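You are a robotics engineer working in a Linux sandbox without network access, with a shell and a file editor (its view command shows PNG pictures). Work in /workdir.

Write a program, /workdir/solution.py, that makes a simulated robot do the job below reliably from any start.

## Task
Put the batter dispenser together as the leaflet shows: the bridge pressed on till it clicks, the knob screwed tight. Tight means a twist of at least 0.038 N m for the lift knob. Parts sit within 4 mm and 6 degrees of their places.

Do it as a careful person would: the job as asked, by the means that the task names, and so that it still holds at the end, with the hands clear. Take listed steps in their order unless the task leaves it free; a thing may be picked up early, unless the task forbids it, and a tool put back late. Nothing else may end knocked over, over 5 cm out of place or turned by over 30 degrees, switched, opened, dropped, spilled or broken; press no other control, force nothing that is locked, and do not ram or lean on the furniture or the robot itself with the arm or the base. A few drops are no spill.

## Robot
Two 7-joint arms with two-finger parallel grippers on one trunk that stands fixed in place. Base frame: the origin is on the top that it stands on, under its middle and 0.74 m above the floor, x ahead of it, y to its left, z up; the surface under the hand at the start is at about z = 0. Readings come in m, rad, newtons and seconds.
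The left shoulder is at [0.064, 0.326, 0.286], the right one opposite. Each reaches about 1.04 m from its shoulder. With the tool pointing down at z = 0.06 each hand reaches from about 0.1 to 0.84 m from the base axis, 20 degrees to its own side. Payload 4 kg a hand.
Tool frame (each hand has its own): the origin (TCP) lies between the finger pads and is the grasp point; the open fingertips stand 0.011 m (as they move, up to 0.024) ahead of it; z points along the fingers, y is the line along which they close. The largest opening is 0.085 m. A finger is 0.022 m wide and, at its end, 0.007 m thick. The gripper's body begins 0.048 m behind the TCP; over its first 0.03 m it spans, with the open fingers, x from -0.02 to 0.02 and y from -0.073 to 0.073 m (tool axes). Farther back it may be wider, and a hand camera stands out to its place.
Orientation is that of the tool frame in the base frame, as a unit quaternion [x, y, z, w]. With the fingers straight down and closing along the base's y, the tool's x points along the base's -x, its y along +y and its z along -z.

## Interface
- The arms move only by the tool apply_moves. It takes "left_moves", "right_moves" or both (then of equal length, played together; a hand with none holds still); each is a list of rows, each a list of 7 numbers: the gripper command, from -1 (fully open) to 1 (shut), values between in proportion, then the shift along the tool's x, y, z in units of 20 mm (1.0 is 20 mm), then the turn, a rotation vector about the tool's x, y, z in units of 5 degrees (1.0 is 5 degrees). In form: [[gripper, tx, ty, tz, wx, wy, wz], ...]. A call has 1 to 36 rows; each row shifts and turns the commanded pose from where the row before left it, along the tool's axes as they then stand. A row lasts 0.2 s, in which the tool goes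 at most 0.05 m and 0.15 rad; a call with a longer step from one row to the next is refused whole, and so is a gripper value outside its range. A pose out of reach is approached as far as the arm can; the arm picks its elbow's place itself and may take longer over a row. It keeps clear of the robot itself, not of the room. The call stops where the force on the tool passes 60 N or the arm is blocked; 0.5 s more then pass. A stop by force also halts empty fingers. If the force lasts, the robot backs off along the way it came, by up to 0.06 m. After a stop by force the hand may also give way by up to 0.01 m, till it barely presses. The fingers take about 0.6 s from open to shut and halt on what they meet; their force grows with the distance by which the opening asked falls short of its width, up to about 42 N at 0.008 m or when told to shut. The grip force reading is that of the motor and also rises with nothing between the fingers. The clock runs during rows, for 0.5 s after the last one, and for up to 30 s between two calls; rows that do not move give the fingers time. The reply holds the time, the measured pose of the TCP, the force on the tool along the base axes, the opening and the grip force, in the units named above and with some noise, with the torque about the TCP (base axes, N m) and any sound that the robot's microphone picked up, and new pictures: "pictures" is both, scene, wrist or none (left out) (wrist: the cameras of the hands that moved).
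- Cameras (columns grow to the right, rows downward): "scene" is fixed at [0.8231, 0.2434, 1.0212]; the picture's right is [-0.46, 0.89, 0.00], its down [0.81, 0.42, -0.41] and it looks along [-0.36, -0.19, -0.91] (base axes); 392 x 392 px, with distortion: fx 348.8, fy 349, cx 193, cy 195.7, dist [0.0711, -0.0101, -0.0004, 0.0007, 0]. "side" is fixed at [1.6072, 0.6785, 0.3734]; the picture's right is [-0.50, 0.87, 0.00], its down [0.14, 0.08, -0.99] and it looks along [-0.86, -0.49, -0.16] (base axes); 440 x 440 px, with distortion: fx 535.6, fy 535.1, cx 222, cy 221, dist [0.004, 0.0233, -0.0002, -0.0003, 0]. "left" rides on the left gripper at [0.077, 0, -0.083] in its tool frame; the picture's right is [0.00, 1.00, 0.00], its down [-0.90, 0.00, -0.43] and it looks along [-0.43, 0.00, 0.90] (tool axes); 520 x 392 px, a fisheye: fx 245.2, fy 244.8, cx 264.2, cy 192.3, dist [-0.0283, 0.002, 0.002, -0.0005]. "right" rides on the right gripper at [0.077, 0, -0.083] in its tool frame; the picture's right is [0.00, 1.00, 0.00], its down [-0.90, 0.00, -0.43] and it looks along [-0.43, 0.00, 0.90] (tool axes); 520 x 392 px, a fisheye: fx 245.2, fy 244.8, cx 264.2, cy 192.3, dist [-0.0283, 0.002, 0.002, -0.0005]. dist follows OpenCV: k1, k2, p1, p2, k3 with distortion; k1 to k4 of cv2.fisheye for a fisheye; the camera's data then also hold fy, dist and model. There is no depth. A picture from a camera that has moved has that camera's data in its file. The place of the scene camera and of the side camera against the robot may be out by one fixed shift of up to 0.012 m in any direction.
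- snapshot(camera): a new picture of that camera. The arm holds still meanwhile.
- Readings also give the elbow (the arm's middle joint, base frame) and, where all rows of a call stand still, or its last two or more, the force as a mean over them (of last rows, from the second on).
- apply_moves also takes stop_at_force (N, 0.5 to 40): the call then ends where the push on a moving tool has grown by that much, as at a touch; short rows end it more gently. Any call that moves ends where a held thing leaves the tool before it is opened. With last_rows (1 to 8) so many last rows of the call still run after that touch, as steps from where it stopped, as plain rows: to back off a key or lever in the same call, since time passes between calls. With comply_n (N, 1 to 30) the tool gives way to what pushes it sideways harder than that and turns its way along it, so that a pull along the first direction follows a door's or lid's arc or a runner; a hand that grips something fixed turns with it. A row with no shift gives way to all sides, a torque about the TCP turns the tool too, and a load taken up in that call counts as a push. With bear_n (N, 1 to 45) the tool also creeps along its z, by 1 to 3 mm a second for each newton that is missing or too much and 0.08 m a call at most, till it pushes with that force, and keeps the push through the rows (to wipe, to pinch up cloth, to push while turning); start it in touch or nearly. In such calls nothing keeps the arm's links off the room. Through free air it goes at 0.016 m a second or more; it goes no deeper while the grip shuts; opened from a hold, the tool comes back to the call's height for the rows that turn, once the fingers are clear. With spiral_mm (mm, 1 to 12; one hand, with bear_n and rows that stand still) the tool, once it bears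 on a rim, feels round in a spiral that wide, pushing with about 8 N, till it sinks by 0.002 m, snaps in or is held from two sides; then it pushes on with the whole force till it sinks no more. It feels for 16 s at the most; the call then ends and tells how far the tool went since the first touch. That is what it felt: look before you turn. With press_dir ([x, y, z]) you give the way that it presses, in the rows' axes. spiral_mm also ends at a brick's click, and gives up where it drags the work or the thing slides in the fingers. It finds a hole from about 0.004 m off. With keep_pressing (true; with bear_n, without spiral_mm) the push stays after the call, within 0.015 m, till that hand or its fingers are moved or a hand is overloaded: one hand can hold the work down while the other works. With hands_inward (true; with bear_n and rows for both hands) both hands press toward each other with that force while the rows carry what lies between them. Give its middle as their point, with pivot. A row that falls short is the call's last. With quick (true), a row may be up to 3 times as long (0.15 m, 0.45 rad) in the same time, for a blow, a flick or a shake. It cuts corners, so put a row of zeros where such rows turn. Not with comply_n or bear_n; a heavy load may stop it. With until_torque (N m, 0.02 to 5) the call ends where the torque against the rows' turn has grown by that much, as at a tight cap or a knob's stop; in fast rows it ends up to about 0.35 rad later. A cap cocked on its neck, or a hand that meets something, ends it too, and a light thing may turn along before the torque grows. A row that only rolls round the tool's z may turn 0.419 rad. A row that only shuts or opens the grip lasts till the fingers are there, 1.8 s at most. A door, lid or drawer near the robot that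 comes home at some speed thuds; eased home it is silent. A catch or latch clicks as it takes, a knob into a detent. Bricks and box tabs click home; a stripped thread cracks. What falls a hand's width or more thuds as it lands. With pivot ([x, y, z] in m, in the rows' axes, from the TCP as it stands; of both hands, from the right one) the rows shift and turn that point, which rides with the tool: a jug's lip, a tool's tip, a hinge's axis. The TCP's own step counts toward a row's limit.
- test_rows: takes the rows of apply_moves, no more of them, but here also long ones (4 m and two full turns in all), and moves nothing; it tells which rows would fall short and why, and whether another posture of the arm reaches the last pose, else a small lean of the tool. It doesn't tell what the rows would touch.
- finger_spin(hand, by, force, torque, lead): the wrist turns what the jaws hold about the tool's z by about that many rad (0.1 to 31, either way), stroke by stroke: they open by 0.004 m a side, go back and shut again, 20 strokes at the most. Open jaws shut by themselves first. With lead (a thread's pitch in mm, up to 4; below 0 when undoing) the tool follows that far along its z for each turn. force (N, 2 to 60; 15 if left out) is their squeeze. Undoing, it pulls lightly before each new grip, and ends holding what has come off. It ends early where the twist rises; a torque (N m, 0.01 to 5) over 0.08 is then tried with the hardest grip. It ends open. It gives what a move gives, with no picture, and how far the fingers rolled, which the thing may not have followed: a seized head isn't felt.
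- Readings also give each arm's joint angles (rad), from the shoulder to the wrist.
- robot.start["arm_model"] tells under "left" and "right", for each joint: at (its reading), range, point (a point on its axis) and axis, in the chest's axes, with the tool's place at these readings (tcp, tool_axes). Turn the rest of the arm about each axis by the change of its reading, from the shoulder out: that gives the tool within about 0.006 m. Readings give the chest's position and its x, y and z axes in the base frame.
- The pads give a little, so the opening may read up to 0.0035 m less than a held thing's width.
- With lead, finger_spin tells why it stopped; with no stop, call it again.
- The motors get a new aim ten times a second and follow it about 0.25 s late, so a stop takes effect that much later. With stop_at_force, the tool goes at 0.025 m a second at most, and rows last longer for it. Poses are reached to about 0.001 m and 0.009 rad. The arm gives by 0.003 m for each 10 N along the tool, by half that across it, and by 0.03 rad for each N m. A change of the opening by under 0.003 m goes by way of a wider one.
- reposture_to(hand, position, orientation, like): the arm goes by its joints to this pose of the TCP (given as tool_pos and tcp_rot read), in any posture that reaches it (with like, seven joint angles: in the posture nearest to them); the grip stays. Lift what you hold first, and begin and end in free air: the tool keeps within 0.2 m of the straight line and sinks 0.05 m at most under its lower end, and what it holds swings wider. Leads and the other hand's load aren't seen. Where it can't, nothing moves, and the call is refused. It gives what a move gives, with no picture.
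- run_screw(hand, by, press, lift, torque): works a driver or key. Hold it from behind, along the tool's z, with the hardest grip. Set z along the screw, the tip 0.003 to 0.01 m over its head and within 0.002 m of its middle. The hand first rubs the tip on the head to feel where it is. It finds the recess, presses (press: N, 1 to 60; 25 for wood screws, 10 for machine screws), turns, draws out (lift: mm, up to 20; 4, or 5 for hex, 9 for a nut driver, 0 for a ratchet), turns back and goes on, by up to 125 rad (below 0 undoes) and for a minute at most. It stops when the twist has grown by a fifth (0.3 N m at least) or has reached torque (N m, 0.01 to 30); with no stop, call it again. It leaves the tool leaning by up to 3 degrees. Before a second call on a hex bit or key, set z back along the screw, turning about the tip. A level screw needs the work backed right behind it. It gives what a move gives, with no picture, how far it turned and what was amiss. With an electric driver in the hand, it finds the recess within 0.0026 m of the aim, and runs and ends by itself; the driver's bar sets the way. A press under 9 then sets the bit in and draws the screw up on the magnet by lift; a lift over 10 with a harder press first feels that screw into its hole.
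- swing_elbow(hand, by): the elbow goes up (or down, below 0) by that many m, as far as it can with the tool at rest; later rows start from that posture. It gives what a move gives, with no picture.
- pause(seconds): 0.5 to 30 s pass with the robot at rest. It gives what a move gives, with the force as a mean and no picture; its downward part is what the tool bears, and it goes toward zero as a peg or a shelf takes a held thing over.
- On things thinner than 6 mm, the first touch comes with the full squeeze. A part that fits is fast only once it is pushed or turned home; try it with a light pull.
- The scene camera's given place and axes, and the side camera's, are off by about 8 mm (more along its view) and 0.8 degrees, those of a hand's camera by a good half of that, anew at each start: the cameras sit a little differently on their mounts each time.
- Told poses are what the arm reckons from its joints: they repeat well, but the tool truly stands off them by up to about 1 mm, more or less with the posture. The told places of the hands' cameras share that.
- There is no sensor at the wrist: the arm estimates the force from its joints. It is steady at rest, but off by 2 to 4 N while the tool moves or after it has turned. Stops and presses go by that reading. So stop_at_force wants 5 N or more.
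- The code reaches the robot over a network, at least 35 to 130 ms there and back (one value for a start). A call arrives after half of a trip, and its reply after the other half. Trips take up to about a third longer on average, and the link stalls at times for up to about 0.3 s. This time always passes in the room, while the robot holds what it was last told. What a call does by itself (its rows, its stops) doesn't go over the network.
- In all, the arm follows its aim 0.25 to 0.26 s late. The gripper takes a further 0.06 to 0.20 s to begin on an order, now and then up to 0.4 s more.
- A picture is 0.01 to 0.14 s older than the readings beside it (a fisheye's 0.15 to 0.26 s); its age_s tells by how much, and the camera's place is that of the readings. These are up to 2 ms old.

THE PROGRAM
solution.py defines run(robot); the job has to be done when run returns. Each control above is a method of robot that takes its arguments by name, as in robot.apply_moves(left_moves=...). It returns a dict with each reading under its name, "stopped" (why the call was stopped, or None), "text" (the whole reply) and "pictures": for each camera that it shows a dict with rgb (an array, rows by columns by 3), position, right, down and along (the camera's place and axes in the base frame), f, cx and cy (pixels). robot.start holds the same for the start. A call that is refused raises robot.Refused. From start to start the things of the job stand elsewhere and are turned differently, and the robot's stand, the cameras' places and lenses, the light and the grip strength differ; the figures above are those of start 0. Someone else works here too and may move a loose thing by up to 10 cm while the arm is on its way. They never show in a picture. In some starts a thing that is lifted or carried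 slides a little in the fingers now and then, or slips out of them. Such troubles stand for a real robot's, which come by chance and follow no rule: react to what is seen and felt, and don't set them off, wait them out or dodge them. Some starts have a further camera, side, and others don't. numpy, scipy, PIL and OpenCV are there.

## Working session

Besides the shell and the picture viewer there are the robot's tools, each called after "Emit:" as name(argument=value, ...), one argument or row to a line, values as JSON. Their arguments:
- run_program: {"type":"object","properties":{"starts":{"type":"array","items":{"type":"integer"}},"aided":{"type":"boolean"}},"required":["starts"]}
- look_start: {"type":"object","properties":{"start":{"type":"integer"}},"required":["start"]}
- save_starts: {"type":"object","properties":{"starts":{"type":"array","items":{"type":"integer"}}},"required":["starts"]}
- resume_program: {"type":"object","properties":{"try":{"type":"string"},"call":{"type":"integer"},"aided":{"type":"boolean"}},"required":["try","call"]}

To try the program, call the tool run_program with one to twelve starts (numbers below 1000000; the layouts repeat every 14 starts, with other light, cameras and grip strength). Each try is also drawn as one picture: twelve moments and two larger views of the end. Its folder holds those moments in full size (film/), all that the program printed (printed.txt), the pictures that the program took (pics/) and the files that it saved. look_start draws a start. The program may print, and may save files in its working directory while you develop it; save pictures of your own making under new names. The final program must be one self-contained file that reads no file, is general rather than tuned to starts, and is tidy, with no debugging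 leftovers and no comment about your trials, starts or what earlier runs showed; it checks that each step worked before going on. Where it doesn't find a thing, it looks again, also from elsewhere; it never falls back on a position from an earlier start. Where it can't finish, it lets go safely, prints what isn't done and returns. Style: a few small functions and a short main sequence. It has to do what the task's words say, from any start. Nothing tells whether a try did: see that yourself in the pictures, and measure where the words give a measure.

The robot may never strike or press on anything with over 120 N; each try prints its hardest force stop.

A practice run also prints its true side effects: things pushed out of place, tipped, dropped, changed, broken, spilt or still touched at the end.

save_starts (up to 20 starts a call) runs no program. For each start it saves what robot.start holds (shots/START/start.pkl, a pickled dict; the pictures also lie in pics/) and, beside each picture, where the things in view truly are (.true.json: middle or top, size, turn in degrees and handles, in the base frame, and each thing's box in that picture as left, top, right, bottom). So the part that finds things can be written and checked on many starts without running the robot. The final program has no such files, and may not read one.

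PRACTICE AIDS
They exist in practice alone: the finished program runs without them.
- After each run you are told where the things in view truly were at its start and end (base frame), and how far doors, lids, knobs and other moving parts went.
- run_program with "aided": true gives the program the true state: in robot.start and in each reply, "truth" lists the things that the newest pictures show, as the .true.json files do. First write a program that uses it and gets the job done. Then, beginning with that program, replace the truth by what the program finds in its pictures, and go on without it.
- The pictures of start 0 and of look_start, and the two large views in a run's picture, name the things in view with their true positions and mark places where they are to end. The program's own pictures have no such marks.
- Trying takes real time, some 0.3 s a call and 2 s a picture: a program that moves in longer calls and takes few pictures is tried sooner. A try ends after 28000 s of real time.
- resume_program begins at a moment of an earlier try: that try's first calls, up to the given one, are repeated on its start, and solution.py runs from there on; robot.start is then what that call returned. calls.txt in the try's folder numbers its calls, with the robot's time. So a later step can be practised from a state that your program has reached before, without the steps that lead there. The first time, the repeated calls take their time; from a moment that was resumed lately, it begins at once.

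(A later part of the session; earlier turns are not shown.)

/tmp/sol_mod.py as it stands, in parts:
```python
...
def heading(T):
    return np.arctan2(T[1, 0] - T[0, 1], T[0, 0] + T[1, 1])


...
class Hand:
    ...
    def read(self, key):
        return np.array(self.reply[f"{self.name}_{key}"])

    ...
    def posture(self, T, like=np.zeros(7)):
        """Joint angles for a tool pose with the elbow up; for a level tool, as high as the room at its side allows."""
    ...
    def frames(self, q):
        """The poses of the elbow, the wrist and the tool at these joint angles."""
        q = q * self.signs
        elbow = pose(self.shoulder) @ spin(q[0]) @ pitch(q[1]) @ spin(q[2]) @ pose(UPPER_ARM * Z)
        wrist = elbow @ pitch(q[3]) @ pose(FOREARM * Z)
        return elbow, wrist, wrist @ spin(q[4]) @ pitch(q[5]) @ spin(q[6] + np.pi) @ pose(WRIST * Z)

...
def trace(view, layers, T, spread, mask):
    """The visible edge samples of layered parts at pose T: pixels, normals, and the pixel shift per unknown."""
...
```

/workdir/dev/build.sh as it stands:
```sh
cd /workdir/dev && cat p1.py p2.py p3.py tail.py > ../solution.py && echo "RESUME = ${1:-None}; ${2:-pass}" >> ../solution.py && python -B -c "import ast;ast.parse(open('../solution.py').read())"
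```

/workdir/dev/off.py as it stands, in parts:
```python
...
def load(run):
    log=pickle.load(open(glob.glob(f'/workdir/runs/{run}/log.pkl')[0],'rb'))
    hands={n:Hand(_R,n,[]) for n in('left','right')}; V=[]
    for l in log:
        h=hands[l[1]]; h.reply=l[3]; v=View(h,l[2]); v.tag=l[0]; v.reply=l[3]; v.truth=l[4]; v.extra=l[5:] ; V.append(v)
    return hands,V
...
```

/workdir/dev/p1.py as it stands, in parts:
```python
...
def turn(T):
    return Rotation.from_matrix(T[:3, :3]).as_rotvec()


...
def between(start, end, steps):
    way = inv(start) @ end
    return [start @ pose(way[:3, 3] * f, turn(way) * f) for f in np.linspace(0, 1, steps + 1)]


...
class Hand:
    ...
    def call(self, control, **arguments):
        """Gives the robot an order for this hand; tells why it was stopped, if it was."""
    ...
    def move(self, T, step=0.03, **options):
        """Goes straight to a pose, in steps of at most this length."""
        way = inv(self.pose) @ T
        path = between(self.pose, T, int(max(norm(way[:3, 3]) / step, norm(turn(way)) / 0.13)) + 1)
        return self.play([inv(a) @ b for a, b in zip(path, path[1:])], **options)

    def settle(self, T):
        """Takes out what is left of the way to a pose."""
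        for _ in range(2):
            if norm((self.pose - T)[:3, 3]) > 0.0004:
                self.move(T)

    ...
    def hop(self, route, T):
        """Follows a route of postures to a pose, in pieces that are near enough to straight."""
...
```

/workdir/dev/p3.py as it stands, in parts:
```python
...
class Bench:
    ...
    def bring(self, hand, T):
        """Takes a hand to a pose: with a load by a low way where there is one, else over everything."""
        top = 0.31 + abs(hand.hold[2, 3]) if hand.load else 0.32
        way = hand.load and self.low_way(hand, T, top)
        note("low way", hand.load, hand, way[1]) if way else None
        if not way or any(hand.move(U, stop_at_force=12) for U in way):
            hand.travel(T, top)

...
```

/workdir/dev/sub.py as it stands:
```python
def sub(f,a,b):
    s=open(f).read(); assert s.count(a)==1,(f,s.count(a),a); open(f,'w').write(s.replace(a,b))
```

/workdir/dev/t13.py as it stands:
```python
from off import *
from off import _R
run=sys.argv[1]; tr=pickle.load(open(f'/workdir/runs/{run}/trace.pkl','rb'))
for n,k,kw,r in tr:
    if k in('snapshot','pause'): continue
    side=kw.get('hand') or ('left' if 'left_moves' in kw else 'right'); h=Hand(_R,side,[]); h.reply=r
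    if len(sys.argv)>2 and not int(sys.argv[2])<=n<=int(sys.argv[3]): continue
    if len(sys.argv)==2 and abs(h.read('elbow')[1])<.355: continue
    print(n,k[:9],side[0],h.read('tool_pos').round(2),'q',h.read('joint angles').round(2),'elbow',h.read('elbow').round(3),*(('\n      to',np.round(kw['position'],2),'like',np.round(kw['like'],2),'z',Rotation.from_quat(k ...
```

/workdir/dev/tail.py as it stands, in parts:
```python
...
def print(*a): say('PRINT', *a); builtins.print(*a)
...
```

```bash
cd /workdir/dev; cat > t60.py <<'E'
from off import *
from off import _R
rows=[]
for f in sorted(glob.glob('/workdir/runs/03[0-9]_*/trace.pkl')):
    run=f.split('/')[-2]; tr=pickle.load(open(f,'rb')); prev={}
    for n,k,kw,r in tr:
        if k in('snapshot','pause'): continue
        side=kw.get('hand') or ('left' if 'left_moves' in kw else 'right'); h=Hand(_R,side,[]); h.reply=r
        T=h.pose; q=h.read('joint angles'); qm=h.posture(T,q); e=h.read('elbow'); em=h.frames(qm)[0][:3,3]
        if k=='apply_moves' and T[2,2]<-.5 and side in prev:
            dyaw=(heading(T@np.diag([1,-1,-1,1]))-heading(prev[side][0]@np.diag([1,-1,-1,1]))+np.pi)%(2*np.pi)-np.pi
            rows.append((run,n,side,e[1]*h.side,em[1]*h.side,prev[side][1][1]*h.side,dyaw,q,qm,T[:3,3],len(kw[side+'_moves'])))
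        prev[side]=(T,e)
print(len(rows))
rows.sort(key=lambda r:-(r[3]-r[4]) if abs(r[3]-r[5])>.01 else 0)
for r in rows[:45]: print(r[0],r[1],r[2][0],'ey %.3f model %.3f prev %.3f dyaw %.2f'%r[3:7],r[7].round(2),r[8].round(2),r[9].round(2),r[10])
print()
rows.sort(key=lambda r:-(r[3]) if abs(r[3]-r[5])>.005 else 0)
for r in rows[:25]: print(r[0],r[1],r[2][0],'ey %.3f model %.3f prev %.3f dyaw %.2f'%r[3:7],r[7].round(2),r[8].round(2),r[9].round(2),r[10])
E
python t60.py
```

```text
7626
034_start69 341 l ey 0.526 model 0.320 prev 0.420 dyaw -0.90 [-0.67  0.82 -1.43  1.54  0.04  1.31  1.42] [ 0.06  0.39  0.    1.57 -0.7   1.58  2.13] [0.41 0.11 0.34] 8
034_start69 348 l ey 0.479 model 0.296 prev 0.449 dyaw -0.00 [-0.45  0.88 -1.36  1.37  0.07  1.32  1.36] [ 0.17  0.5   0.    1.4  -0.74  1.57  2.03] [0.44 0.05 0.34] 3
034_start69 378 l ey 0.460 model 0.301 prev 0.482 dyaw -0.00 [-0.42  0.79 -1.37  1.15 -0.    1.53  1.3 ] [ 0.16  0.46  0.    1.18 -0.77  1.77  1.85] [0.45 0.06 0.43] 3
034_start69 345 l ey 0.449 model 0.294 prev 0.527 dyaw -0.00 [-0.33  0.94 -1.28  1.08  0.11  1.48  1.39] [ 0.15  0.64  0.    1.11 -0.74  1.68  1.95] [0.51 0.05 0.35] 4
033_start44 646 l ey 0.485 model 0.347 prev 0.345 dyaw -0.01 [ 0.85 -0.5   0.36  2.13  0.17  1.48  0.35] [ 0.1  -0.43 -0.    2.12 -0.    1.44  0.8 ] [0.2  0.32 0.32] 10
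034_start69 340 l ey 0.420 model 0.288 prev 0.165 dyaw -0.90 [-0.34  0.64 -0.99  1.46  0.01  0.68  0.78] [ 0.23  0.44  0.    1.49 -0.83  0.87  1.37] [0.61 0.02 0.34] 8
033_start55 325 r ey 0.380 model 0.271 prev 0.312 dyaw 0.01 [-0.2   0.53 -0.93  1.62  0.17  1.22  1.61] [ 0.4   0.37 -0.    1.64 -0.26  1.24  2.03] [ 0.41 -0.1   0.25] 5
035_start81 152 r ey 0.379 model 0.272 prev 0.334 dyaw 0.29 [-0.18  0.6  -0.84  1.43  0.34  0.53  0.17] [ 0.31  0.46 -0.    1.45 -0.6   0.58  0.87] [ 0.68 -0.03  0.34] 6
033_start55 328 r ey 0.340 model 0.237 prev 0.380 dyaw 0.04 [-0.01  0.64 -0.88  1.44  0.23  1.28  1.53] [ 0.5   0.48 -0.    1.46 -0.26  1.29  1.95] [ 0.43 -0.04  0.25] 3
033_start54 368 l ey 0.448 model 0.347 prev 0.343 dyaw -0.00 [ 0.92 -0.35  0.51  2.06  0.17  1.4   0.16] [ 0.15 -0.27 -0.    2.04 -0.    1.37  0.49] [0.25 0.3  0.32] 9
033_start55 321 r ey 0.313 model 0.217 prev 0.251 dyaw 1.02 [ 0.08  0.76 -0.82  1.19  0.28  1.39  1.52] [ 0.48  0.62 -0.    1.21 -0.25  1.39  1.89] [ 0.49 -0.02  0.25] 8
033_start53 147 l ey 0.274 model 0.189 prev 0.238 dyaw 0.00 [ 0.26  0.63 -0.77  2.    0.59  0.78  2.03] [ 0.8   0.49  0.    2.02 -0.02  0.66  2.63] [0.32 0.06 0.1 ] 6
033_start52 169 l ey 0.365 model 0.280 prev 0.376 dyaw 0.01 [-0.17  0.4  -0.87  1.72 -0.51  0.78  1.32] [ 0.46  0.27  0.    1.74 -0.89  0.98  1.62] [ 0.41 -0.06  0.34] 3
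035_start80 158 l ey 0.365 model 0.280 prev 0.376 dyaw 0.01 [-0.18  0.4  -0.86  1.71 -0.51  0.79  1.32] [ 0.45  0.28  0.    1.73 -0.89  0.99  1.62] [ 0.41 -0.06  0.34] 3
033_start53 145 l ey 0.237 model 0.153 prev 0.264 dyaw -0.01 [ 0.36  0.73 -0.63  2.05  0.72  0.61  1.92] [ 0.8   0.62  0.    2.07 -0.02  0.47  2.63] [0.32 0.06 0.03] 32
034_start67 198 l ey 0.241 model 0.165 prev 0.271 dyaw -0.01 [ 0.37  0.68 -0.59  2.11  0.66  0.57  1.71] [ 0.8   0.58  0.    2.12 -0.05  0.46  2.4 ] [0.31 0.07 0.04] 33
034_start67 200 l ey 0.277 model 0.201 prev 0.238 dyaw 0.00 [ 0.28  0.56 -0.73  2.05  0.53  0.74  1.81] [ 0.8   0.44  0.    2.07 -0.02  0.65  2.36] [0.31 0.07 0.1 ] 7
034_start67 195 l ey 0.272 model 0.197 prev 0.323 dyaw -0.75 [ 0.29  0.57 -0.7   2.06  0.54  0.72  1.8 ] [ 0.8   0.45  0.    2.07 -0.01  0.63  2.35] [0.31 0.07 0.1 ] 6
033_start53 141 l ey 0.272 model 0.200 prev 0.326 dyaw -0.88 [ 0.25  0.67 -0.59  1.37  0.35  1.22  1.65] [ 0.58  0.59  0.    1.38 -0.03  1.17  1.94] [0.49 0.04 0.2 ] 8
035_start81 151 r ey 0.334 model 0.262 prev 0.210 dyaw 0.75 [ 0.01  0.57 -0.55  1.37  0.42  0.5  -0.16] [ 0.34  0.51 -0.    1.38 -0.23  0.48  0.32] [ 0.73 -0.06  0.34] 6
033_start54 371 l ey 0.404 model 0.337 prev 0.448 dyaw 0.00 [ 0.93 -0.22  0.65  1.97  0.13  1.35  0.32] [ 0.12 -0.15 -0.    1.95 -0.    1.34  0.52] [0.3  0.3  0.32] 2
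035_start80 150 l ey 0.334 model 0.269 prev 0.212 dyaw -0.55 [ 0.01  0.48 -0.52  1.5  -0.39  0.61  0.91] [ 0.35  0.43  0.    1.51 -0.78  0.72  1.19] [ 0.6  -0.02  0.33] 9
033_start52 162 l ey 0.373 model 0.309 prev 0.333 dyaw -0.54 [-0.39  0.23 -0.99  1.92 -0.7   0.79  1.5 ] [ 0.44  0.12  0.    1.95 -0.93  0.96  1.69] [ 0.35 -0.03  0.34] 9
033_start52 161 l ey 0.333 model 0.270 prev 0.212 dyaw -0.54 [ 0.02  0.48 -0.52  1.51 -0.39  0.6   0.91] [ 0.36  0.42  0.    1.52 -0.78  0.71  1.19] [ 0.6  -0.02  0.34] 9
035_start80 151 l ey 0.372 model 0.309 prev 0.334 dyaw -0.54 [-0.39  0.23 -0.98  1.92 -0.7   0.8   1.5 ] [ 0.44  0.12  0.    1.95 -0.92  0.95  1.68] [ 0.35 -0.03  0.34] 9
033_start53 149 l ey 0.334 model 0.276 prev 0.273 dyaw 0.00 [ 0.04  0.33 -1.03  1.59  0.26  1.41  2.32] [ 0.8   0.18  0.    1.61 -0.01  1.37  2.61] [0.32 0.06 0.32] 8
033_start44 369 l ey 0.404 model 0.348 prev 0.346 dyaw 0.00 [ 0.8  -0.24  0.44  2.    0.1   1.36  0.98] [ 0.22 -0.2  -0.    1.99 -0.    1.35  1.15] [0.28 0.28 0.32] 8
034_start59 387 r ey 0.284 model 0.229 prev 0.207 dyaw 3.01 [ 0.22  0.6  -0.46  1.23  0.26  1.36  1.22] [ 0.47  0.56 -0.    1.24 -0.    1.34  1.41] [ 0.53 -0.09  0.26] 24
034_start59 393 r ey 0.284 model 0.229 prev 0.207 dyaw 3.00 [ 0.22  0.6  -0.46  1.24  0.26  1.35  1.21] [ 0.47  0.55 -0.    1.25 -0.    1.33  1.4 ] [ 0.53 -0.09  0.26] 24
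034_start59 389 r ey 0.284 model 0.229 prev 0.208 dyaw 3.00 [ 0.22  0.6  -0.46  1.24  0.26  1.36  1.22] [ 0.47  0.55 -0.    1.25 -0.    1.34  1.4 ] [ 0.53 -0.09  0.26] 24
035_start80 388 r ey 0.291 model 0.236 prev 0.228 dyaw 2.98 [ 0.24  0.48 -0.52  1.45  0.24  1.28  1.24] [ 0.58  0.42 -0.    1.46  0.    1.25  1.44] [ 0.46 -0.07  0.26] 24
034_start59 391 r ey 0.284 model 0.229 prev 0.208 dyaw 3.00 [ 0.22  0.6  -0.46  1.24  0.26  1.36  1.21] [ 0.47  0.55 -0.    1.25 -0.    1.33  1.4 ] [ 0.53 -0.09  0.26] 24
034_start59 385 r ey 0.284 model 0.229 prev 0.206 dyaw 3.00 [ 0.22  0.6  -0.45  1.23  0.25  1.36  1.21] [ 0.47  0.55 -0.    1.25 -0.    1.34  1.4 ] [ 0.53 -0.09  0.26] 24
034_start59 379 r ey 0.284 model 0.229 prev 0.207 dyaw 3.00 [ 0.22  0.6  -0.45  1.23  0.25  1.36  1.21] [ 0.47  0.55 -0.    1.24  0.    1.34  1.4 ] [ 0.53 -0.09  0.26] 24
033_start52 383 r ey 0.290 model 0.236 prev 0.226 dyaw 3.01 [ 0.25  0.48 -0.52  1.45  0.24  1.28  1.24] [ 0.59  0.42 -0.    1.47  0.    1.25  1.45] [ 0.45 -0.07  0.26] 24
033_start52 389 r ey 0.291 model 0.236 prev 0.227 dyaw 3.00 [ 0.24  0.48 -0.53  1.46  0.24  1.27  1.24] [ 0.58  0.42 -0.    1.47 -0.    1.25  1.45] [ 0.45 -0.07  0.26] 24
033_start52 387 r ey 0.290 model 0.236 prev 0.227 dyaw 3.01 [ 0.24  0.48 -0.53  1.46  0.24  1.27  1.23] [ 0.58  0.42 -0.    1.47 -0.    1.25  1.45] [ 0.45 -0.07  0.26] 24
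034_start59 381 r ey 0.283 model 0.229 prev 0.208 dyaw 3.00 [ 0.23  0.6  -0.45  1.23  0.26  1.36  1.21] [ 0.48  0.55 -0.    1.24  0.    1.34  1.4 ] [ 0.53 -0.09  0.26] 24
033_start52 385 r ey 0.291 model 0.237 prev 0.227 dyaw 2.99 [ 0.24  0.47 -0.52  1.46  0.24  1.27  1.24] [ 0.58  0.42 -0.    1.47 -0.    1.25  1.44] [ 0.45 -0.07  0.26] 24
034_start59 377 r ey 0.284 model 0.230 prev 0.206 dyaw 3.01 [ 0.22  0.6  -0.45  1.23  0.25  1.36  1.22] [ 0.47  0.55 -0.    1.24 -0.    1.34  1.4 ] [ 0.53 -0.09  0.26] 24
035_start80 384 r ey 0.291 model 0.237 prev 0.228 dyaw 2.99 [ 0.24  0.48 -0.52  1.45  0.24  1.28  1.24] [ 0.57  0.42 -0.    1.46 -0.    1.26  1.44] [ 0.46 -0.07  0.26] 24
035_start80 378 r ey 0.290 model 0.236 prev 0.226 dyaw 3.01 [ 0.25  0.47 -0.52  1.45  0.24  1.28  1.24] [ 0.58  0.42 -0.    1.46 -0.    1.26  1.45] [ 0.45 -0.07  0.26] 24
033_start52 379 r ey 0.290 model 0.236 prev 0.227 dyaw 3.01 [ 0.25  0.47 -0.52  1.45  0.24  1.28  1.24] [ 0.58  0.42 -0.    1.47 -0.    1.26  1.45] [ 0.45 -0.07  0.26] 24
035_start80 390 r ey 0.290 model 0.236 prev 0.227 dyaw 3.02 [ 0.24  0.48 -0.52  1.45  0.24  1.27  1.24] [ 0.58  0.42 -0.    1.47  0.    1.25  1.45] [ 0.45 -0.07  0.26] 24
035_start80 386 r ey 0.290 model 0.236 prev 0.227 dyaw 3.02 [ 0.25  0.48 -0.52  1.45  0.24  1.28  1.24] [ 0.58  0.42 -0.    1.47  0.    1.25  1.45] [ 0.45 -0.07  0.26] 24

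034_start69 341 l ey 0.526 model 0.320 prev 0.420 dyaw -0.90 [-0.67  0.82 -1.43  1.54  0.04  1.31  1.42] [ 0.06  0.39  0.    1.57 -0.7   1.58  2.13] [0.41 0.11 0.34] 8
033_start44 646 l ey 0.485 model 0.347 prev 0.345 dyaw -0.01 [ 0.85 -0.5   0.36  2.13  0.17  1.48  0.35] [ 0.1  -0.43 -0.    2.12 -0.    1.44  0.8 ] [0.2  0.32 0.32] 10
034_start69 348 l ey 0.479 model 0.296 prev 0.449 dyaw -0.00 [-0.45  0.88 -1.36  1.37  0.07  1.32  1.36] [ 0.17  0.5   0.    1.4  -0.74  1.57  2.03] [0.44 0.05 0.34] 3
034_start69 378 l ey 0.460 model 0.301 prev 0.482 dyaw -0.00 [-0.42  0.79 -1.37  1.15 -0.    1.53  1.3 ] [ 0.16  0.46  0.    1.18 -0.77  1.77  1.85] [0.45 0.06 0.43] 3
034_start69 345 l ey 0.449 model 0.294 prev 0.527 dyaw -0.00 [-0.33  0.94 -1.28  1.08  0.11  1.48  1.39] [ 0.15  0.64  0.    1.11 -0.74  1.68  1.95] [0.51 0.05 0.35] 4
033_start54 368 l ey 0.448 model 0.347 prev 0.343 dyaw -0.00 [ 0.92 -0.35  0.51  2.06  0.17  1.4   0.16] [ 0.15 -0.27 -0.    2.04 -0.    1.37  0.49] [0.25 0.3  0.32] 9
030_start40 380 l ey 0.435 model 0.394 prev 0.532 dyaw -0.90 [ 2.84 -1.12  0.61  2.24  0.57  1.88  3.06] [ 0.61 -0.27 -0.    2.22  3.14 -1.18  1.65] [0.21 0.23 0.26] 15
034_start69 340 l ey 0.420 model 0.288 prev 0.165 dyaw -0.90 [-0.34  0.64 -0.99  1.46  0.01  0.68  0.78] [ 0.23  0.44  0.    1.49 -0.83  0.87  1.37] [0.61 0.02 0.34] 8
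033_start51 200 l ey 0.415 model 0.413 prev 0.239 dyaw 0.21 [ 1.23 -0.21 -0.    1.88 -0.17  1.26  0.69] [ 1.24 -0.21 -0.    1.88 -0.16  1.26  0.68] [0.11 0.04 0.37] 6
035_start79 200 l ey 0.412 model 0.410 prev 0.238 dyaw 0.20 [ 1.24 -0.2   0.01  1.88 -0.16  1.26  0.69] [ 1.24 -0.2  -0.    1.88 -0.16  1.26  0.68] [0.11 0.04 0.37] 6
035_start82 350 l ey 0.407 model 0.404 prev 0.348 dyaw 0.00 [ 0.59 -0.31 -0.    2.11 -0.01  1.35 -0.07] [ 0.61 -0.31 -0.    2.11 -0.01  1.35 -0.08] [0.2  0.23 0.31] 6
033_start54 371 l ey 0.404 model 0.337 prev 0.448 dyaw 0.00 [ 0.93 -0.22  0.65  1.97  0.13  1.35  0.32] [ 0.12 -0.15 -0.    1.95 -0.    1.34  0.52] [0.3  0.3  0.32] 2
033_start44 369 l ey 0.404 model 0.348 prev 0.346 dyaw 0.00 [ 0.8  -0.24  0.44  2.    0.1   1.36  0.98] [ 0.22 -0.2  -0.    1.99 -0.    1.35  1.15] [0.28 0.28 0.32] 8
033_start51 239 l ey 0.403 model 0.401 prev 0.218 dyaw 0.18 [ 1.25 -0.18  0.04  2.04 -0.18  1.09  0.76] [ 1.21 -0.18 -0.    2.04 -0.2   1.09  0.77] [0.11 0.04 0.31] 7
035_start79 238 l ey 0.402 model 0.399 prev 0.215 dyaw 0.19 [ 1.2  -0.18 -0.01  2.03 -0.19  1.09  0.75] [ 1.22 -0.18 -0.    2.03 -0.18  1.09  0.75] [0.11 0.04 0.31] 7
033_start51 327 l ey 0.401 model 0.400 prev 0.206 dyaw 0.06 [ 1.31 -0.17 -0.05  2.06 -0.1   1.    0.33] [ 1.37 -0.17 -0.    2.06 -0.08  1.    0.31] [0.1  0.03 0.3 ] 7
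035_start82 353 l ey 0.398 model 0.397 prev 0.407 dyaw 0.00 [ 0.59 -0.28 -0.02  2.22 -0.    1.2  -0.08] [ 0.62 -0.28 -0.    2.22  0.    1.2  -0.1 ] [0.21 0.23 0.27] 9
035_start79 333 l ey 0.398 model 0.398 prev 0.205 dyaw 0.05 [ 1.31 -0.16 -0.04  2.06 -0.09  1.    0.32] [ 1.37 -0.17 -0.    2.06 -0.08  1.    0.3 ] [0.1  0.03 0.3 ] 7
033_start49 147 l ey 0.396 model 0.395 prev 0.359 dyaw 0.01 [-0.81  0.2   0.05  2.31 -0.02  0.63  1.92] [-0.85  0.21  0.    2.31 -0.    0.63  1.9 ] [0.24 0.53 0.13] 11
033_start54 273 l ey 0.395 model 0.348 prev 0.350 dyaw 0.00 [ 0.79 -0.21  0.43  1.98  0.09  1.35  0.25] [ 0.25 -0.18 -0.    1.97 -0.    1.35  0.39] [0.28 0.27 0.32] 7
033_start54 176 l ey 0.395 model 0.348 prev 0.351 dyaw 0.01 [ 0.78 -0.21  0.42  1.99  0.09  1.36  0.24] [ 0.25 -0.18 -0.    1.98  0.    1.35  0.38] [0.28 0.27 0.32] 7
033_start54 319 l ey 0.395 model 0.348 prev 0.351 dyaw -0.01 [ 0.79 -0.21  0.44  1.99  0.09  1.35  0.25] [ 0.24 -0.18 -0.    1.98 -0.01  1.34  0.39] [0.29 0.27 0.32] 7
035_start77 149 l ey 0.395 model 0.394 prev 0.360 dyaw -0.01 [-0.81  0.2   0.04  2.32 -0.    0.62  1.91] [-0.84  0.2   0.    2.31  0.01  0.62  1.89] [0.24 0.53 0.13] 10
033_start54 360 l ey 0.395 model 0.348 prev 0.351 dyaw 0.01 [ 0.79 -0.21  0.43  1.98  0.09  1.35  0.24] [ 0.25 -0.17 -0.    1.97 -0.    1.35  0.38] [0.28 0.27 0.32] 7
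033_start54 134 l ey 0.393 model 0.348 prev 0.346 dyaw 0.01 [ 0.74 -0.21  0.4   1.99  0.08  1.35  0.26] [ 0.23 -0.18 -0.    1.98 -0.    1.35  0.39] [0.28 0.28 0.32] 7
```

```bash
cd /workdir/dev; cp p1.py p1.bak3; cp p3.py p3.bak3; cat sub.py; python - <<'E'
from sub import sub
sub('p1.py','''    def settle(self, T):''','''    def glide(self, T):
        """Goes gently to a pose in stages, raising the elbow whenever the hand's turn has swung it out."""
        for U in between(self.pose, T, int(norm(turn(inv(self.pose) @ T)) / 0.3) + 1)[1:]:
            if self.move(U, stop_at_force=12):
                return self.reply["stopped"]
            if self.side * (self.read("elbow")[1] - self.frames(self.posture(U))[0][1, 3]) > 0.02:
                self.call("swing_elbow", hand=self.name, by=0.1)

    def settle(self, T):''')
sub('p3.py','any(hand.move(U, stop_at_force=12) for U in way)','any(map(hand.glide, way))')
E
sh build.sh "('035_start81','hopper')" "STOP='rod'"; grep '== ' ../runs/035_start81/dev.txt
```

```text
def sub(f,a,b):
    s=open(f).read(); assert s.count(a)==1,(f,s.count(a),a); open(f,'w').write(s.replace(a,b))
== cup from call 54
== hoop from call 92
== hopper from call 132
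== rod from call 175
== spring from call 215
== bridge from call 257
== knob from call 299
== screw from call 338
== square_up from call 397
```

Emit:
resume_program(
  try="035_start81",
  call=132,
  aided=true,
)

```text
start 81: the program ran to its end; ended at 436 s after 51 calls; force stops 0; side effects: none; picture: runs/036_start81/film.png
truly, at the start (base frame, m): dispenser stand middle [0.504, 0.098, 0.089], turned -3.0 degrees; drip cup middle [0.372, 0.182, 0.015], turned -67.0 degrees; hoop bracket middle [0.728, 0.054, 0.017], turned 90.0 degrees; batter hopper middle [0.906, -0.095, 0.069], turned -153.0 degrees; valve rod middle [0.298, -0.146, 0.096], turned 172.0 degrees; valve spring middle [0.256, -0.14, 0.045], turned 172.0 degrees; guide bridge middle [0.33, -0.018, 0.014], turned 56.0 degrees; lift knob middle [0.215, -0.135, 0.04], turned 172.0 degrees; leaflet middle [0.442, -0.315, 0.133], turned -176.0 degrees; parts block middle [0.257, -0.14, 0.023], turned 172.0 degrees
truly, at the end (base frame, m): dispenser stand middle [0.504, 0.098, 0.089], turned -3.0 degrees; drip cup middle [0.504, 0.084, 0.027], turned -160.0 degrees; hoop bracket middle [0.504, 0.101, 0.156], turned -3.0 degrees; batter hopper middle [0.504, 0.084, 0.113], turned -68.0 degrees; valve rod middle [0.298, -0.146, 0.096], turned 172.0 degrees; valve spring middle [0.256, -0.14, 0.045], turned 172.0 degrees; guide bridge middle [0.33, -0.018, 0.014], turned 56.0 degrees; lift knob middle [0.215, -0.135, 0.04], turned 172.0 degrees; parts block middle [0.257, -0.14, 0.023], turned 172.0 degrees
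```

```bash
cd /workdir/dev; cat ../runs/036_start81/dev.txt | cut -c1-260; python t13.py 036_start81 145 175
```

```text
== hopper from call 132

plan hopper right cost 13.3 tilt 45

plan hopper right cost 13.3 tilt 45
locate hopper #139 v0 0.86 err(3.7 0.8 -0.4) tilt 0.0/0
locate hopper #142 v1 0.96 err(3.2 0.7 -0.0) tilt 0.0/0
gripped hopper #147 372s r [ 0.8879 -0.1409  0.135 ] F [-2.9  0.5  0.4] M -0.010 w 0.006 32.6 true [0.906, -0.098, 0.069] [0.009, 0.13] -154.0 0
low way hopper #149 376s r [ 0.861  -0.1355  0.274 ] F [-0.2  1.1 -1.8] M -0.090 w 0.006 32.2 true [0.88, -0.091, 0.209] [0.148, 0.27] -154.0 1 off [132.8 -73.2 -62.7]
   #152 383s swing_elbow low way hopper right hand out of reach, approached as far as the arm can: row 1
   #154 386s swing_elbow low way hopper right hand out of reach, approached as far as the arm can: row 1
   #156 390s swing_elbow low way hopper right hand out of reach, approached as far as the arm can: row 1
   #158 395s swing_elbow low way hopper right hand out of reach, approached as far as the arm can: row 1
   #160 399s swing_elbow low way hopper right hand out of reach, approached as far as the arm can: row 1
   #162 402s swing_elbow low way hopper right hand out of reach, approached as far as the arm can: row 1
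   #164 404s swing_elbow low way hopper right hand out of reach, approached as far as the arm can: row 1
in hand hopper #169 v3 0.85 err(0.8 1.3 0.2) tilt 0.1/1 d [1.1 2.8 0.1] [-0.  -0.1  0.1]
locate stand #169 v3 0.94 err(2.3 1.0 0.0 0.5d) tilt 0.0/0
refine hoop #169 v3 0.95 err(2.5 0.3 0.3 0.7d) tilt 0.7/1
down hopper #172 422s r [0.5485 0.0625 0.1775] F [-3.5  1.3  1.2] M -0.370 w 0.006 32.7 true [0.505, 0.084, 0.114] [0.052, 0.176] -67.0 1 off [ 0.6  1.7 -1.6]
seat hopper #183 v5 0.93 err(2.6 -0.5 0.4) tilt 1.0/1
== rod from call 183
Traceback (most recent call last):
  File "solution.py", line 1478, in run
    try: resume(SPY[0], *RESUME) if RESUME else _run(SPY[0])
         ~~~~~~^^^^^^^^^^^^^^^^^
  File "solution.py", line 1467, in resume
    for part in ORDER[ORDER.index(PARTS[name]):] if name in PARTS else (): persevere(bench, mount, part)
                                                                           ~~~~~~~~~^^^^^^^^^^^^^^^^^^^^
  File "solution.py", line 1456, in persevere
    if name == STOP: raise SystemError('dev stop')
                     ^^^^^^^^^^^^^^^^^^^^^^^^^^^^^
SystemError: dev stop

{'stand': ([0.504, 0.098, 0.089], [0.0, 0.178], -3.0, 0), 'cup': ([0.504, 0.084, 0.027], [0.012, 0.042], -160.0, 0), 'hoop': ([0.504, 0.101, 0.156], [0.138, 0.175], -3.0, 1), 'hopper': ([0.504, 0.084, 0.113], [0.052, 0.174], -68.0, 1), 'rod': ([0.298, -0.146, 
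END #183 436s cpu 246 real 122 {'cpu': 246, 'reposture_to ': 16, 'reposture_to  n': 3, 'apply_moves ': 22, 'apply_moves  n': 14, 'apply_moves stop_at_force': 57, 'apply_moves stop_at_force n': 15, 'pause ': 6, 'pause  n': 6, 'snapshot ': 7, 'snapshot  n': 6, '
145 apply_mov r [ 0.89 -0.14  0.14] q [ 0.42  1.09  0.11  0.89  0.66  0.61 -1.11] elbow [ 0.403 -0.182  0.479]
146 apply_mov r [ 0.89 -0.14  0.14] q [ 0.41  1.09  0.09  0.88  0.66  0.61 -1.09] elbow [ 0.406 -0.186  0.478]
147 apply_mov r [ 0.89 -0.14  0.14] q [ 0.41  1.1   0.1   0.87  0.66  0.62 -1.08] elbow [ 0.406 -0.185  0.477]
148 apply_mov r [ 0.89 -0.14  0.25] q [ 0.38  1.    0.01  0.73  0.58  0.83 -0.9 ] elbow [ 0.39  -0.204  0.514]
149 apply_mov r [ 0.86 -0.14  0.27] q [ 0.4   0.91 -0.01  0.83  0.63  0.84 -0.94] elbow [ 0.368 -0.207  0.545]
150 apply_mov r [ 0.86 -0.13  0.34] q [ 0.39  0.9  -0.04  0.65  0.58  1.01 -0.83] elbow [ 0.365 -0.21   0.549]
151 apply_mov r [ 0.82 -0.11  0.34] q [ 0.32  0.71 -0.14  1.03  0.57  0.74 -0.7 ] elbow [ 0.321 -0.248  0.606]
152 swing_elb r [ 0.82 -0.11  0.34] q [ 0.32  0.71 -0.14  1.03  0.57  0.74 -0.7 ] elbow [ 0.321 -0.248  0.606]
153 apply_mov r [ 0.77 -0.09  0.34] q [ 0.19  0.61 -0.32  1.24  0.51  0.59 -0.45] elbow [ 0.296 -0.291  0.632]
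154 swing_elb r [ 0.77 -0.09  0.34] q [ 0.19  0.61 -0.32  1.23  0.51  0.59 -0.45] elbow [ 0.296 -0.29   0.632]
155 apply_mov r [ 0.73 -0.06  0.34] q [ 0.01  0.57 -0.56  1.36  0.42  0.52 -0.15] elbow [ 0.285 -0.335  0.641]
156 swing_elb r [ 0.73 -0.06  0.34] q [ 0.08  0.55 -0.43  1.36  0.27  0.49 -0.05] elbow [ 0.277 -0.32   0.646]
157 apply_mov r [ 0.68 -0.04  0.34] q [-0.13  0.56 -0.71  1.43  0.18  0.51  0.26] elbow [ 0.28  -0.365  0.643]
158 swing_elb r [ 0.68 -0.04  0.34] q [ 0.12  0.49 -0.29  1.44 -0.32  0.52  0.64] elbow [ 0.255 -0.313  0.659]
159 apply_mov r [ 0.64 -0.01  0.34] q [-0.03  0.51 -0.49  1.45 -0.39  0.64  0.92] elbow [ 0.261 -0.342  0.655]
160 swing_elb r [ 0.64 -0.01  0.34] q [ 0.11  0.47 -0.26  1.46 -0.58  0.68  1.05] elbow [ 0.25  -0.315  0.661]
161 apply_mov r [0.6  0.01 0.34] q [ 0.04  0.5  -0.38  1.44 -0.6   0.81  1.25] elbow [ 0.26  -0.328  0.656]
162 swing_elb r [0.6  0.01 0.34] q [ 0.04  0.5  -0.38  1.44 -0.6   0.81  1.25] elbow [ 0.26  -0.328  0.656]
163 apply_mov r [0.6  0.01 0.34] q [ 0.04  0.5  -0.38  1.44 -0.6   0.81  1.25] elbow [ 0.259 -0.328  0.657]
164 swing_elb r [0.6  0.01 0.34] q [ 0.04  0.5  -0.38  1.44 -0.6   0.81  1.25] elbow [ 0.258 -0.328  0.657]
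167 apply_mov r [0.48 0.05 0.34] q [ 0.1   0.3  -0.46  1.75 -0.68  0.62  1.21] elbow [ 0.18  -0.325  0.689]
170 apply_mov r [0.55 0.06 0.34] q [ 0.13  0.44 -0.41  1.54 -0.59  0.7   1.17] elbow [ 0.237 -0.312  0.667]
171 apply_mov r [0.55 0.06 0.22] q [ 0.06  0.61 -0.52  1.71 -0.71  0.42  1.44] elbow [ 0.299 -0.322  0.632]
172 apply_mov r [0.55 0.06 0.18] q [ 0.02  0.72 -0.6   1.75 -0.73  0.3   1.54] elbow [ 0.336 -0.33   0.604]
173 apply_mov r [0.55 0.06 0.18] q [ 0.02  0.73 -0.6   1.75 -0.73  0.3   1.54] elbow [ 0.337 -0.331  0.603]
174 apply_mov r [0.55 0.06 0.24] q [ 0.08  0.59 -0.49  1.69 -0.71  0.46  1.41] elbow [ 0.292 -0.317  0.637]
175 apply_mov r [0.55 0.06 0.32] q [ 0.14  0.47 -0.4   1.55 -0.61  0.68  1.21] elbow [ 0.246 -0.31   0.663]
```

```bash
cd /workdir/dev; python - <<'E'
from sub import sub
sub('p1.py','''            if self.side * (self.read("elbow")[1] - self.frames(self.posture(U))[0][1, 3]) > 0.02:
                self.call("swing_elbow", hand=self.name, by=0.1)
''','''            tucked = self.posture(U, self.read("joint angles"))
            if self.side * (self.read("elbow")[1] - self.frames(tucked)[0][1, 3]) > 0.02:
                self.hop(np.array([self.read("joint angles"), tucked]), U)
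''')
E
sh build.sh "('035_start81','hopper')" "STOP='rod'"
```

```text
(no output)
```

Emit:
resume_program(
  try="035_start81",
  call=132,
  aided=true,
)

```text
start 81: the program ran to its end; ended at 439 s after 49 calls; force stops 0; side effects: none; picture: runs/037_start81/film.png
truly, at the start (base frame, m): dispenser stand middle [0.504, 0.098, 0.089], turned -3.0 degrees; drip cup middle [0.372, 0.182, 0.015], turned -67.0 degrees; hoop bracket middle [0.728, 0.054, 0.017], turned 90.0 degrees; batter hopper middle [0.906, -0.095, 0.069], turned -153.0 degrees; valve rod middle [0.298, -0.146, 0.096], turned 172.0 degrees; valve spring middle [0.256, -0.14, 0.045], turned 172.0 degrees; guide bridge middle [0.33, -0.018, 0.014], turned 56.0 degrees; lift knob middle [0.215, -0.135, 0.04], turned 172.0 degrees; leaflet middle [0.442, -0.315, 0.133], turned -176.0 degrees; parts block middle [0.257, -0.14, 0.023], turned 172.0 degrees
truly, at the end (base frame, m): dispenser stand middle [0.504, 0.098, 0.089], turned -3.0 degrees; drip cup middle [0.504, 0.084, 0.027], turned -160.0 degrees; hoop bracket middle [0.504, 0.101, 0.156], turned -3.0 degrees; batter hopper middle [0.504, 0.083, 0.113], turned -69.0 degrees; valve rod middle [0.298, -0.146, 0.096], turned 172.0 degrees; valve spring middle [0.256, -0.14, 0.045], turned 172.0 degrees; guide bridge middle [0.33, -0.018, 0.014], turned 56.0 degrees; lift knob middle [0.215, -0.135, 0.04], turned 172.0 degrees; parts block middle [0.257, -0.14, 0.023], turned 172.0 degrees
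```

```bash
cd /workdir/dev; cat ../runs/037_start81/dev.txt | cut -c1-260 | head -24; python t13.py 037_start81 148 175
```

```text
== hopper from call 132

plan hopper right cost 13.3 tilt 45

plan hopper right cost 13.3 tilt 45
locate hopper #139 v0 0.88 err(3.9 1.2 -0.5) tilt 0.0/0
locate hopper #142 v1 0.96 err(3.5 1.0 0.0) tilt 0.0/0
gripped hopper #146 371s r [ 0.8881 -0.1401  0.1357] F [-0.5 -0.2 -0.5] M 0.040 w 0.0055 32.3 true [0.907, -0.096, 0.07] [0.009, 0.131] -155.0 1
low way hopper #148 376s r [ 0.8605 -0.1321  0.2744] F [ 0.9 -1.1 -2.7] M -0.050 w 0.0055 32.0 true [0.88, -0.088, 0.209] [0.147, 0.27] -155.0 1 off [132.5 -71.5 -62.3]
in hand hopper #167 v3 0.86 err(1.7 0.9 0.1) tilt 0.4/1 d [0.6 3.2 0.2] [-0.   0.3  0.2]
locate stand #167 v3 0.97 err(2.6 1.2 0.0 0.4d) tilt 0.0/0
refine hoop #167 v3 0.97 err(2.7 0.7 0.2 0.6d) tilt 0.7/1
   #170 424s apply_moves refine hoop stopped in row 33 (right hand): the force on the tool changed by as much as was asked; the commanded pose now lies on the row's line, as far along as the tool got
down hopper #170 424s r [0.5477 0.0605 0.1786] F [-0.8  1.5  1.7] M -0.040 w 0.0055 32.1 true [0.504, 0.083, 0.114] [0.052, 0.176] -68.0 1 off [-0.  -0.9 -0.9]
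seat hopper #181 v5 0.92 err(1.6 -0.7 0.2) tilt 1.0/1
== rod from call 181
Traceback (most recent call last):
  File "solution.py", line 1479, in run
    try: resume(SPY[0], *RESUME) if RESUME else _run(SPY[0])
         ~~~~~~^^^^^^^^^^^^^^^^^
  File "solution.py", line 1468, in resume
    for part in ORDER[ORDER.index(PARTS[name]):] if name in PARTS else (): persevere(bench, mount, part)
                                                                           ~~~~~~~~~^^^^^^^^^^^^^^^^^^^^
  File "solution.py", line 1457, in persevere
148 apply_mov r [ 0.86 -0.13  0.27] q [ 0.4   0.91 -0.    0.82  0.62  0.86 -0.95] elbow [ 0.368 -0.204  0.544]
149 apply_mov r [ 0.86 -0.13  0.34] q [ 0.39  0.9  -0.04  0.65  0.58  1.01 -0.83] elbow [ 0.365 -0.209  0.549]
150 apply_mov r [ 0.82 -0.11  0.34] q [ 0.33  0.71 -0.13  1.03  0.57  0.74 -0.71] elbow [ 0.32  -0.246  0.606]
151 reposture r [ 0.82 -0.11  0.34] q [ 0.39  0.7   0.    1.03  0.43  0.72 -0.63] elbow [ 0.314 -0.23   0.606] 
      to [ 0.82 -0.11  0.34] like [ 0.39  0.71 -0.    1.02  0.43  0.72 -0.63] z [ 0.7  -0.01 -0.71]
152 apply_mov r [ 0.77 -0.08  0.34] q [ 0.26  0.6  -0.18  1.24  0.37  0.56 -0.37] elbow [ 0.288 -0.274  0.635]
153 reposture r [ 0.77 -0.08  0.34] q [ 0.36  0.59 -0.    1.24  0.17  0.55 -0.24] elbow [ 0.28  -0.252  0.636] 
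      to [ 0.77 -0.08  0.34] like [ 0.37  0.59 -0.    1.24  0.17  0.54 -0.24] z [ 0.68  0.17 -0.71]
154 apply_mov r [ 0.73 -0.06  0.34] q [ 0.16  0.53 -0.28  1.37  0.08  0.48  0.09] elbow [ 0.269 -0.301  0.65 ]
155 reposture r [ 0.73 -0.06  0.34] q [ 0.32  0.51 -0.01  1.38 -0.23  0.49  0.32] elbow [ 0.256 -0.27   0.653] 
      to [ 0.73 -0.06  0.34] like [ 0.34  0.51 -0.    1.38 -0.24  0.49  0.32] z [ 0.62  0.33 -0.71]
156 apply_mov r [ 0.68 -0.04  0.34] q [ 0.12  0.49 -0.29  1.44 -0.33  0.53  0.65] elbow [ 0.255 -0.313  0.658]
157 reposture r [ 0.68 -0.04  0.34] q [ 0.28  0.47 -0.04  1.44 -0.56  0.57  0.82] elbow [ 0.244 -0.283  0.661] 
      to [ 0.68 -0.04  0.34] like [ 0.3   0.47 -0.    1.45 -0.59  0.58  0.83] z [ 0.52  0.48 -0.71]
158 apply_mov r [ 0.64 -0.01  0.34] q [ 0.15  0.47 -0.2   1.46 -0.63  0.68  1.09] elbow [ 0.247 -0.308  0.662]
159 reposture r [ 0.64 -0.01  0.34] q [ 0.26  0.46 -0.03  1.46 -0.74  0.72  1.16] elbow [ 0.24  -0.288  0.664] 
      to [ 0.64 -0.01  0.34] like [ 0.28  0.45 -0.    1.47 -0.77  0.73  1.17] z [ 0.38  0.59 -0.71]
160 apply_mov r [0.6  0.01 0.34] q [ 0.19  0.47 -0.13  1.44 -0.76  0.88  1.35] elbow [ 0.248 -0.299  0.661]
161 reposture r [0.6  0.01 0.34] q [ 0.28  0.47  0.01  1.45 -0.84  0.92  1.39] elbow [ 0.243 -0.282  0.662] 
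      to [0.6  0.01 0.34] like [ 0.28  0.47 -0.    1.45 -0.83  0.91  1.4 ] z [ 0.22  0.67 -0.71]
162 apply_mov r [0.6  0.01 0.34] q [ 0.28  0.47  0.01  1.45 -0.84  0.91  1.41] elbow [ 0.243 -0.283  0.662]
165 apply_mov r [0.48 0.05 0.34] q [ 0.4   0.26 -0.07  1.76 -0.86  0.7   1.35] elbow [ 0.162 -0.293  0.692]
168 apply_mov r [0.55 0.06 0.34] q [ 0.38  0.41 -0.04  1.54 -0.8   0.8   1.31] elbow [ 0.219 -0.273  0.671]
169 apply_mov r [0.55 0.06 0.22] q [ 0.3   0.56 -0.16  1.71 -1.03  0.56  1.67] elbow [ 0.274 -0.269  0.643]
170 apply_mov r [0.55 0.06 0.18] q [ 0.25  0.64 -0.24  1.77 -1.17  0.46  1.87] elbow [ 0.304 -0.274  0.624]
171 apply_mov r [0.55 0.06 0.18] q [ 0.25  0.64 -0.24  1.77 -1.17  0.46  1.87] elbow [ 0.304 -0.274  0.624]
172 apply_mov r [0.55 0.06 0.24] q [ 0.31  0.53 -0.14  1.7  -1.01  0.58  1.64] elbow [ 0.264 -0.271  0.649]
173 apply_mov r [0.55 0.06 0.32] q [ 0.37  0.43 -0.06  1.57 -0.83  0.76  1.36] elbow [ 0.224 -0.272  0.669]
174 apply_mov r [0.55 0.06 0.32] q [ 0.37  0.43 -0.06  1.57 -0.83  0.76  1.36] elbow [ 0.224 -0.273  0.669]
175 reposture r [0.52 0.02 0.32] q [ 0.65  0.69  0.01  0.82 -0.    1.63  0.1 ] elbow [ 0.277 -0.173  0.61 ] 
      to [0.52 0.02 0.32] like [0.65 0.69 0.   0.82 0.   1.63 0.1 ] z [ 0. -0. -1.]
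```

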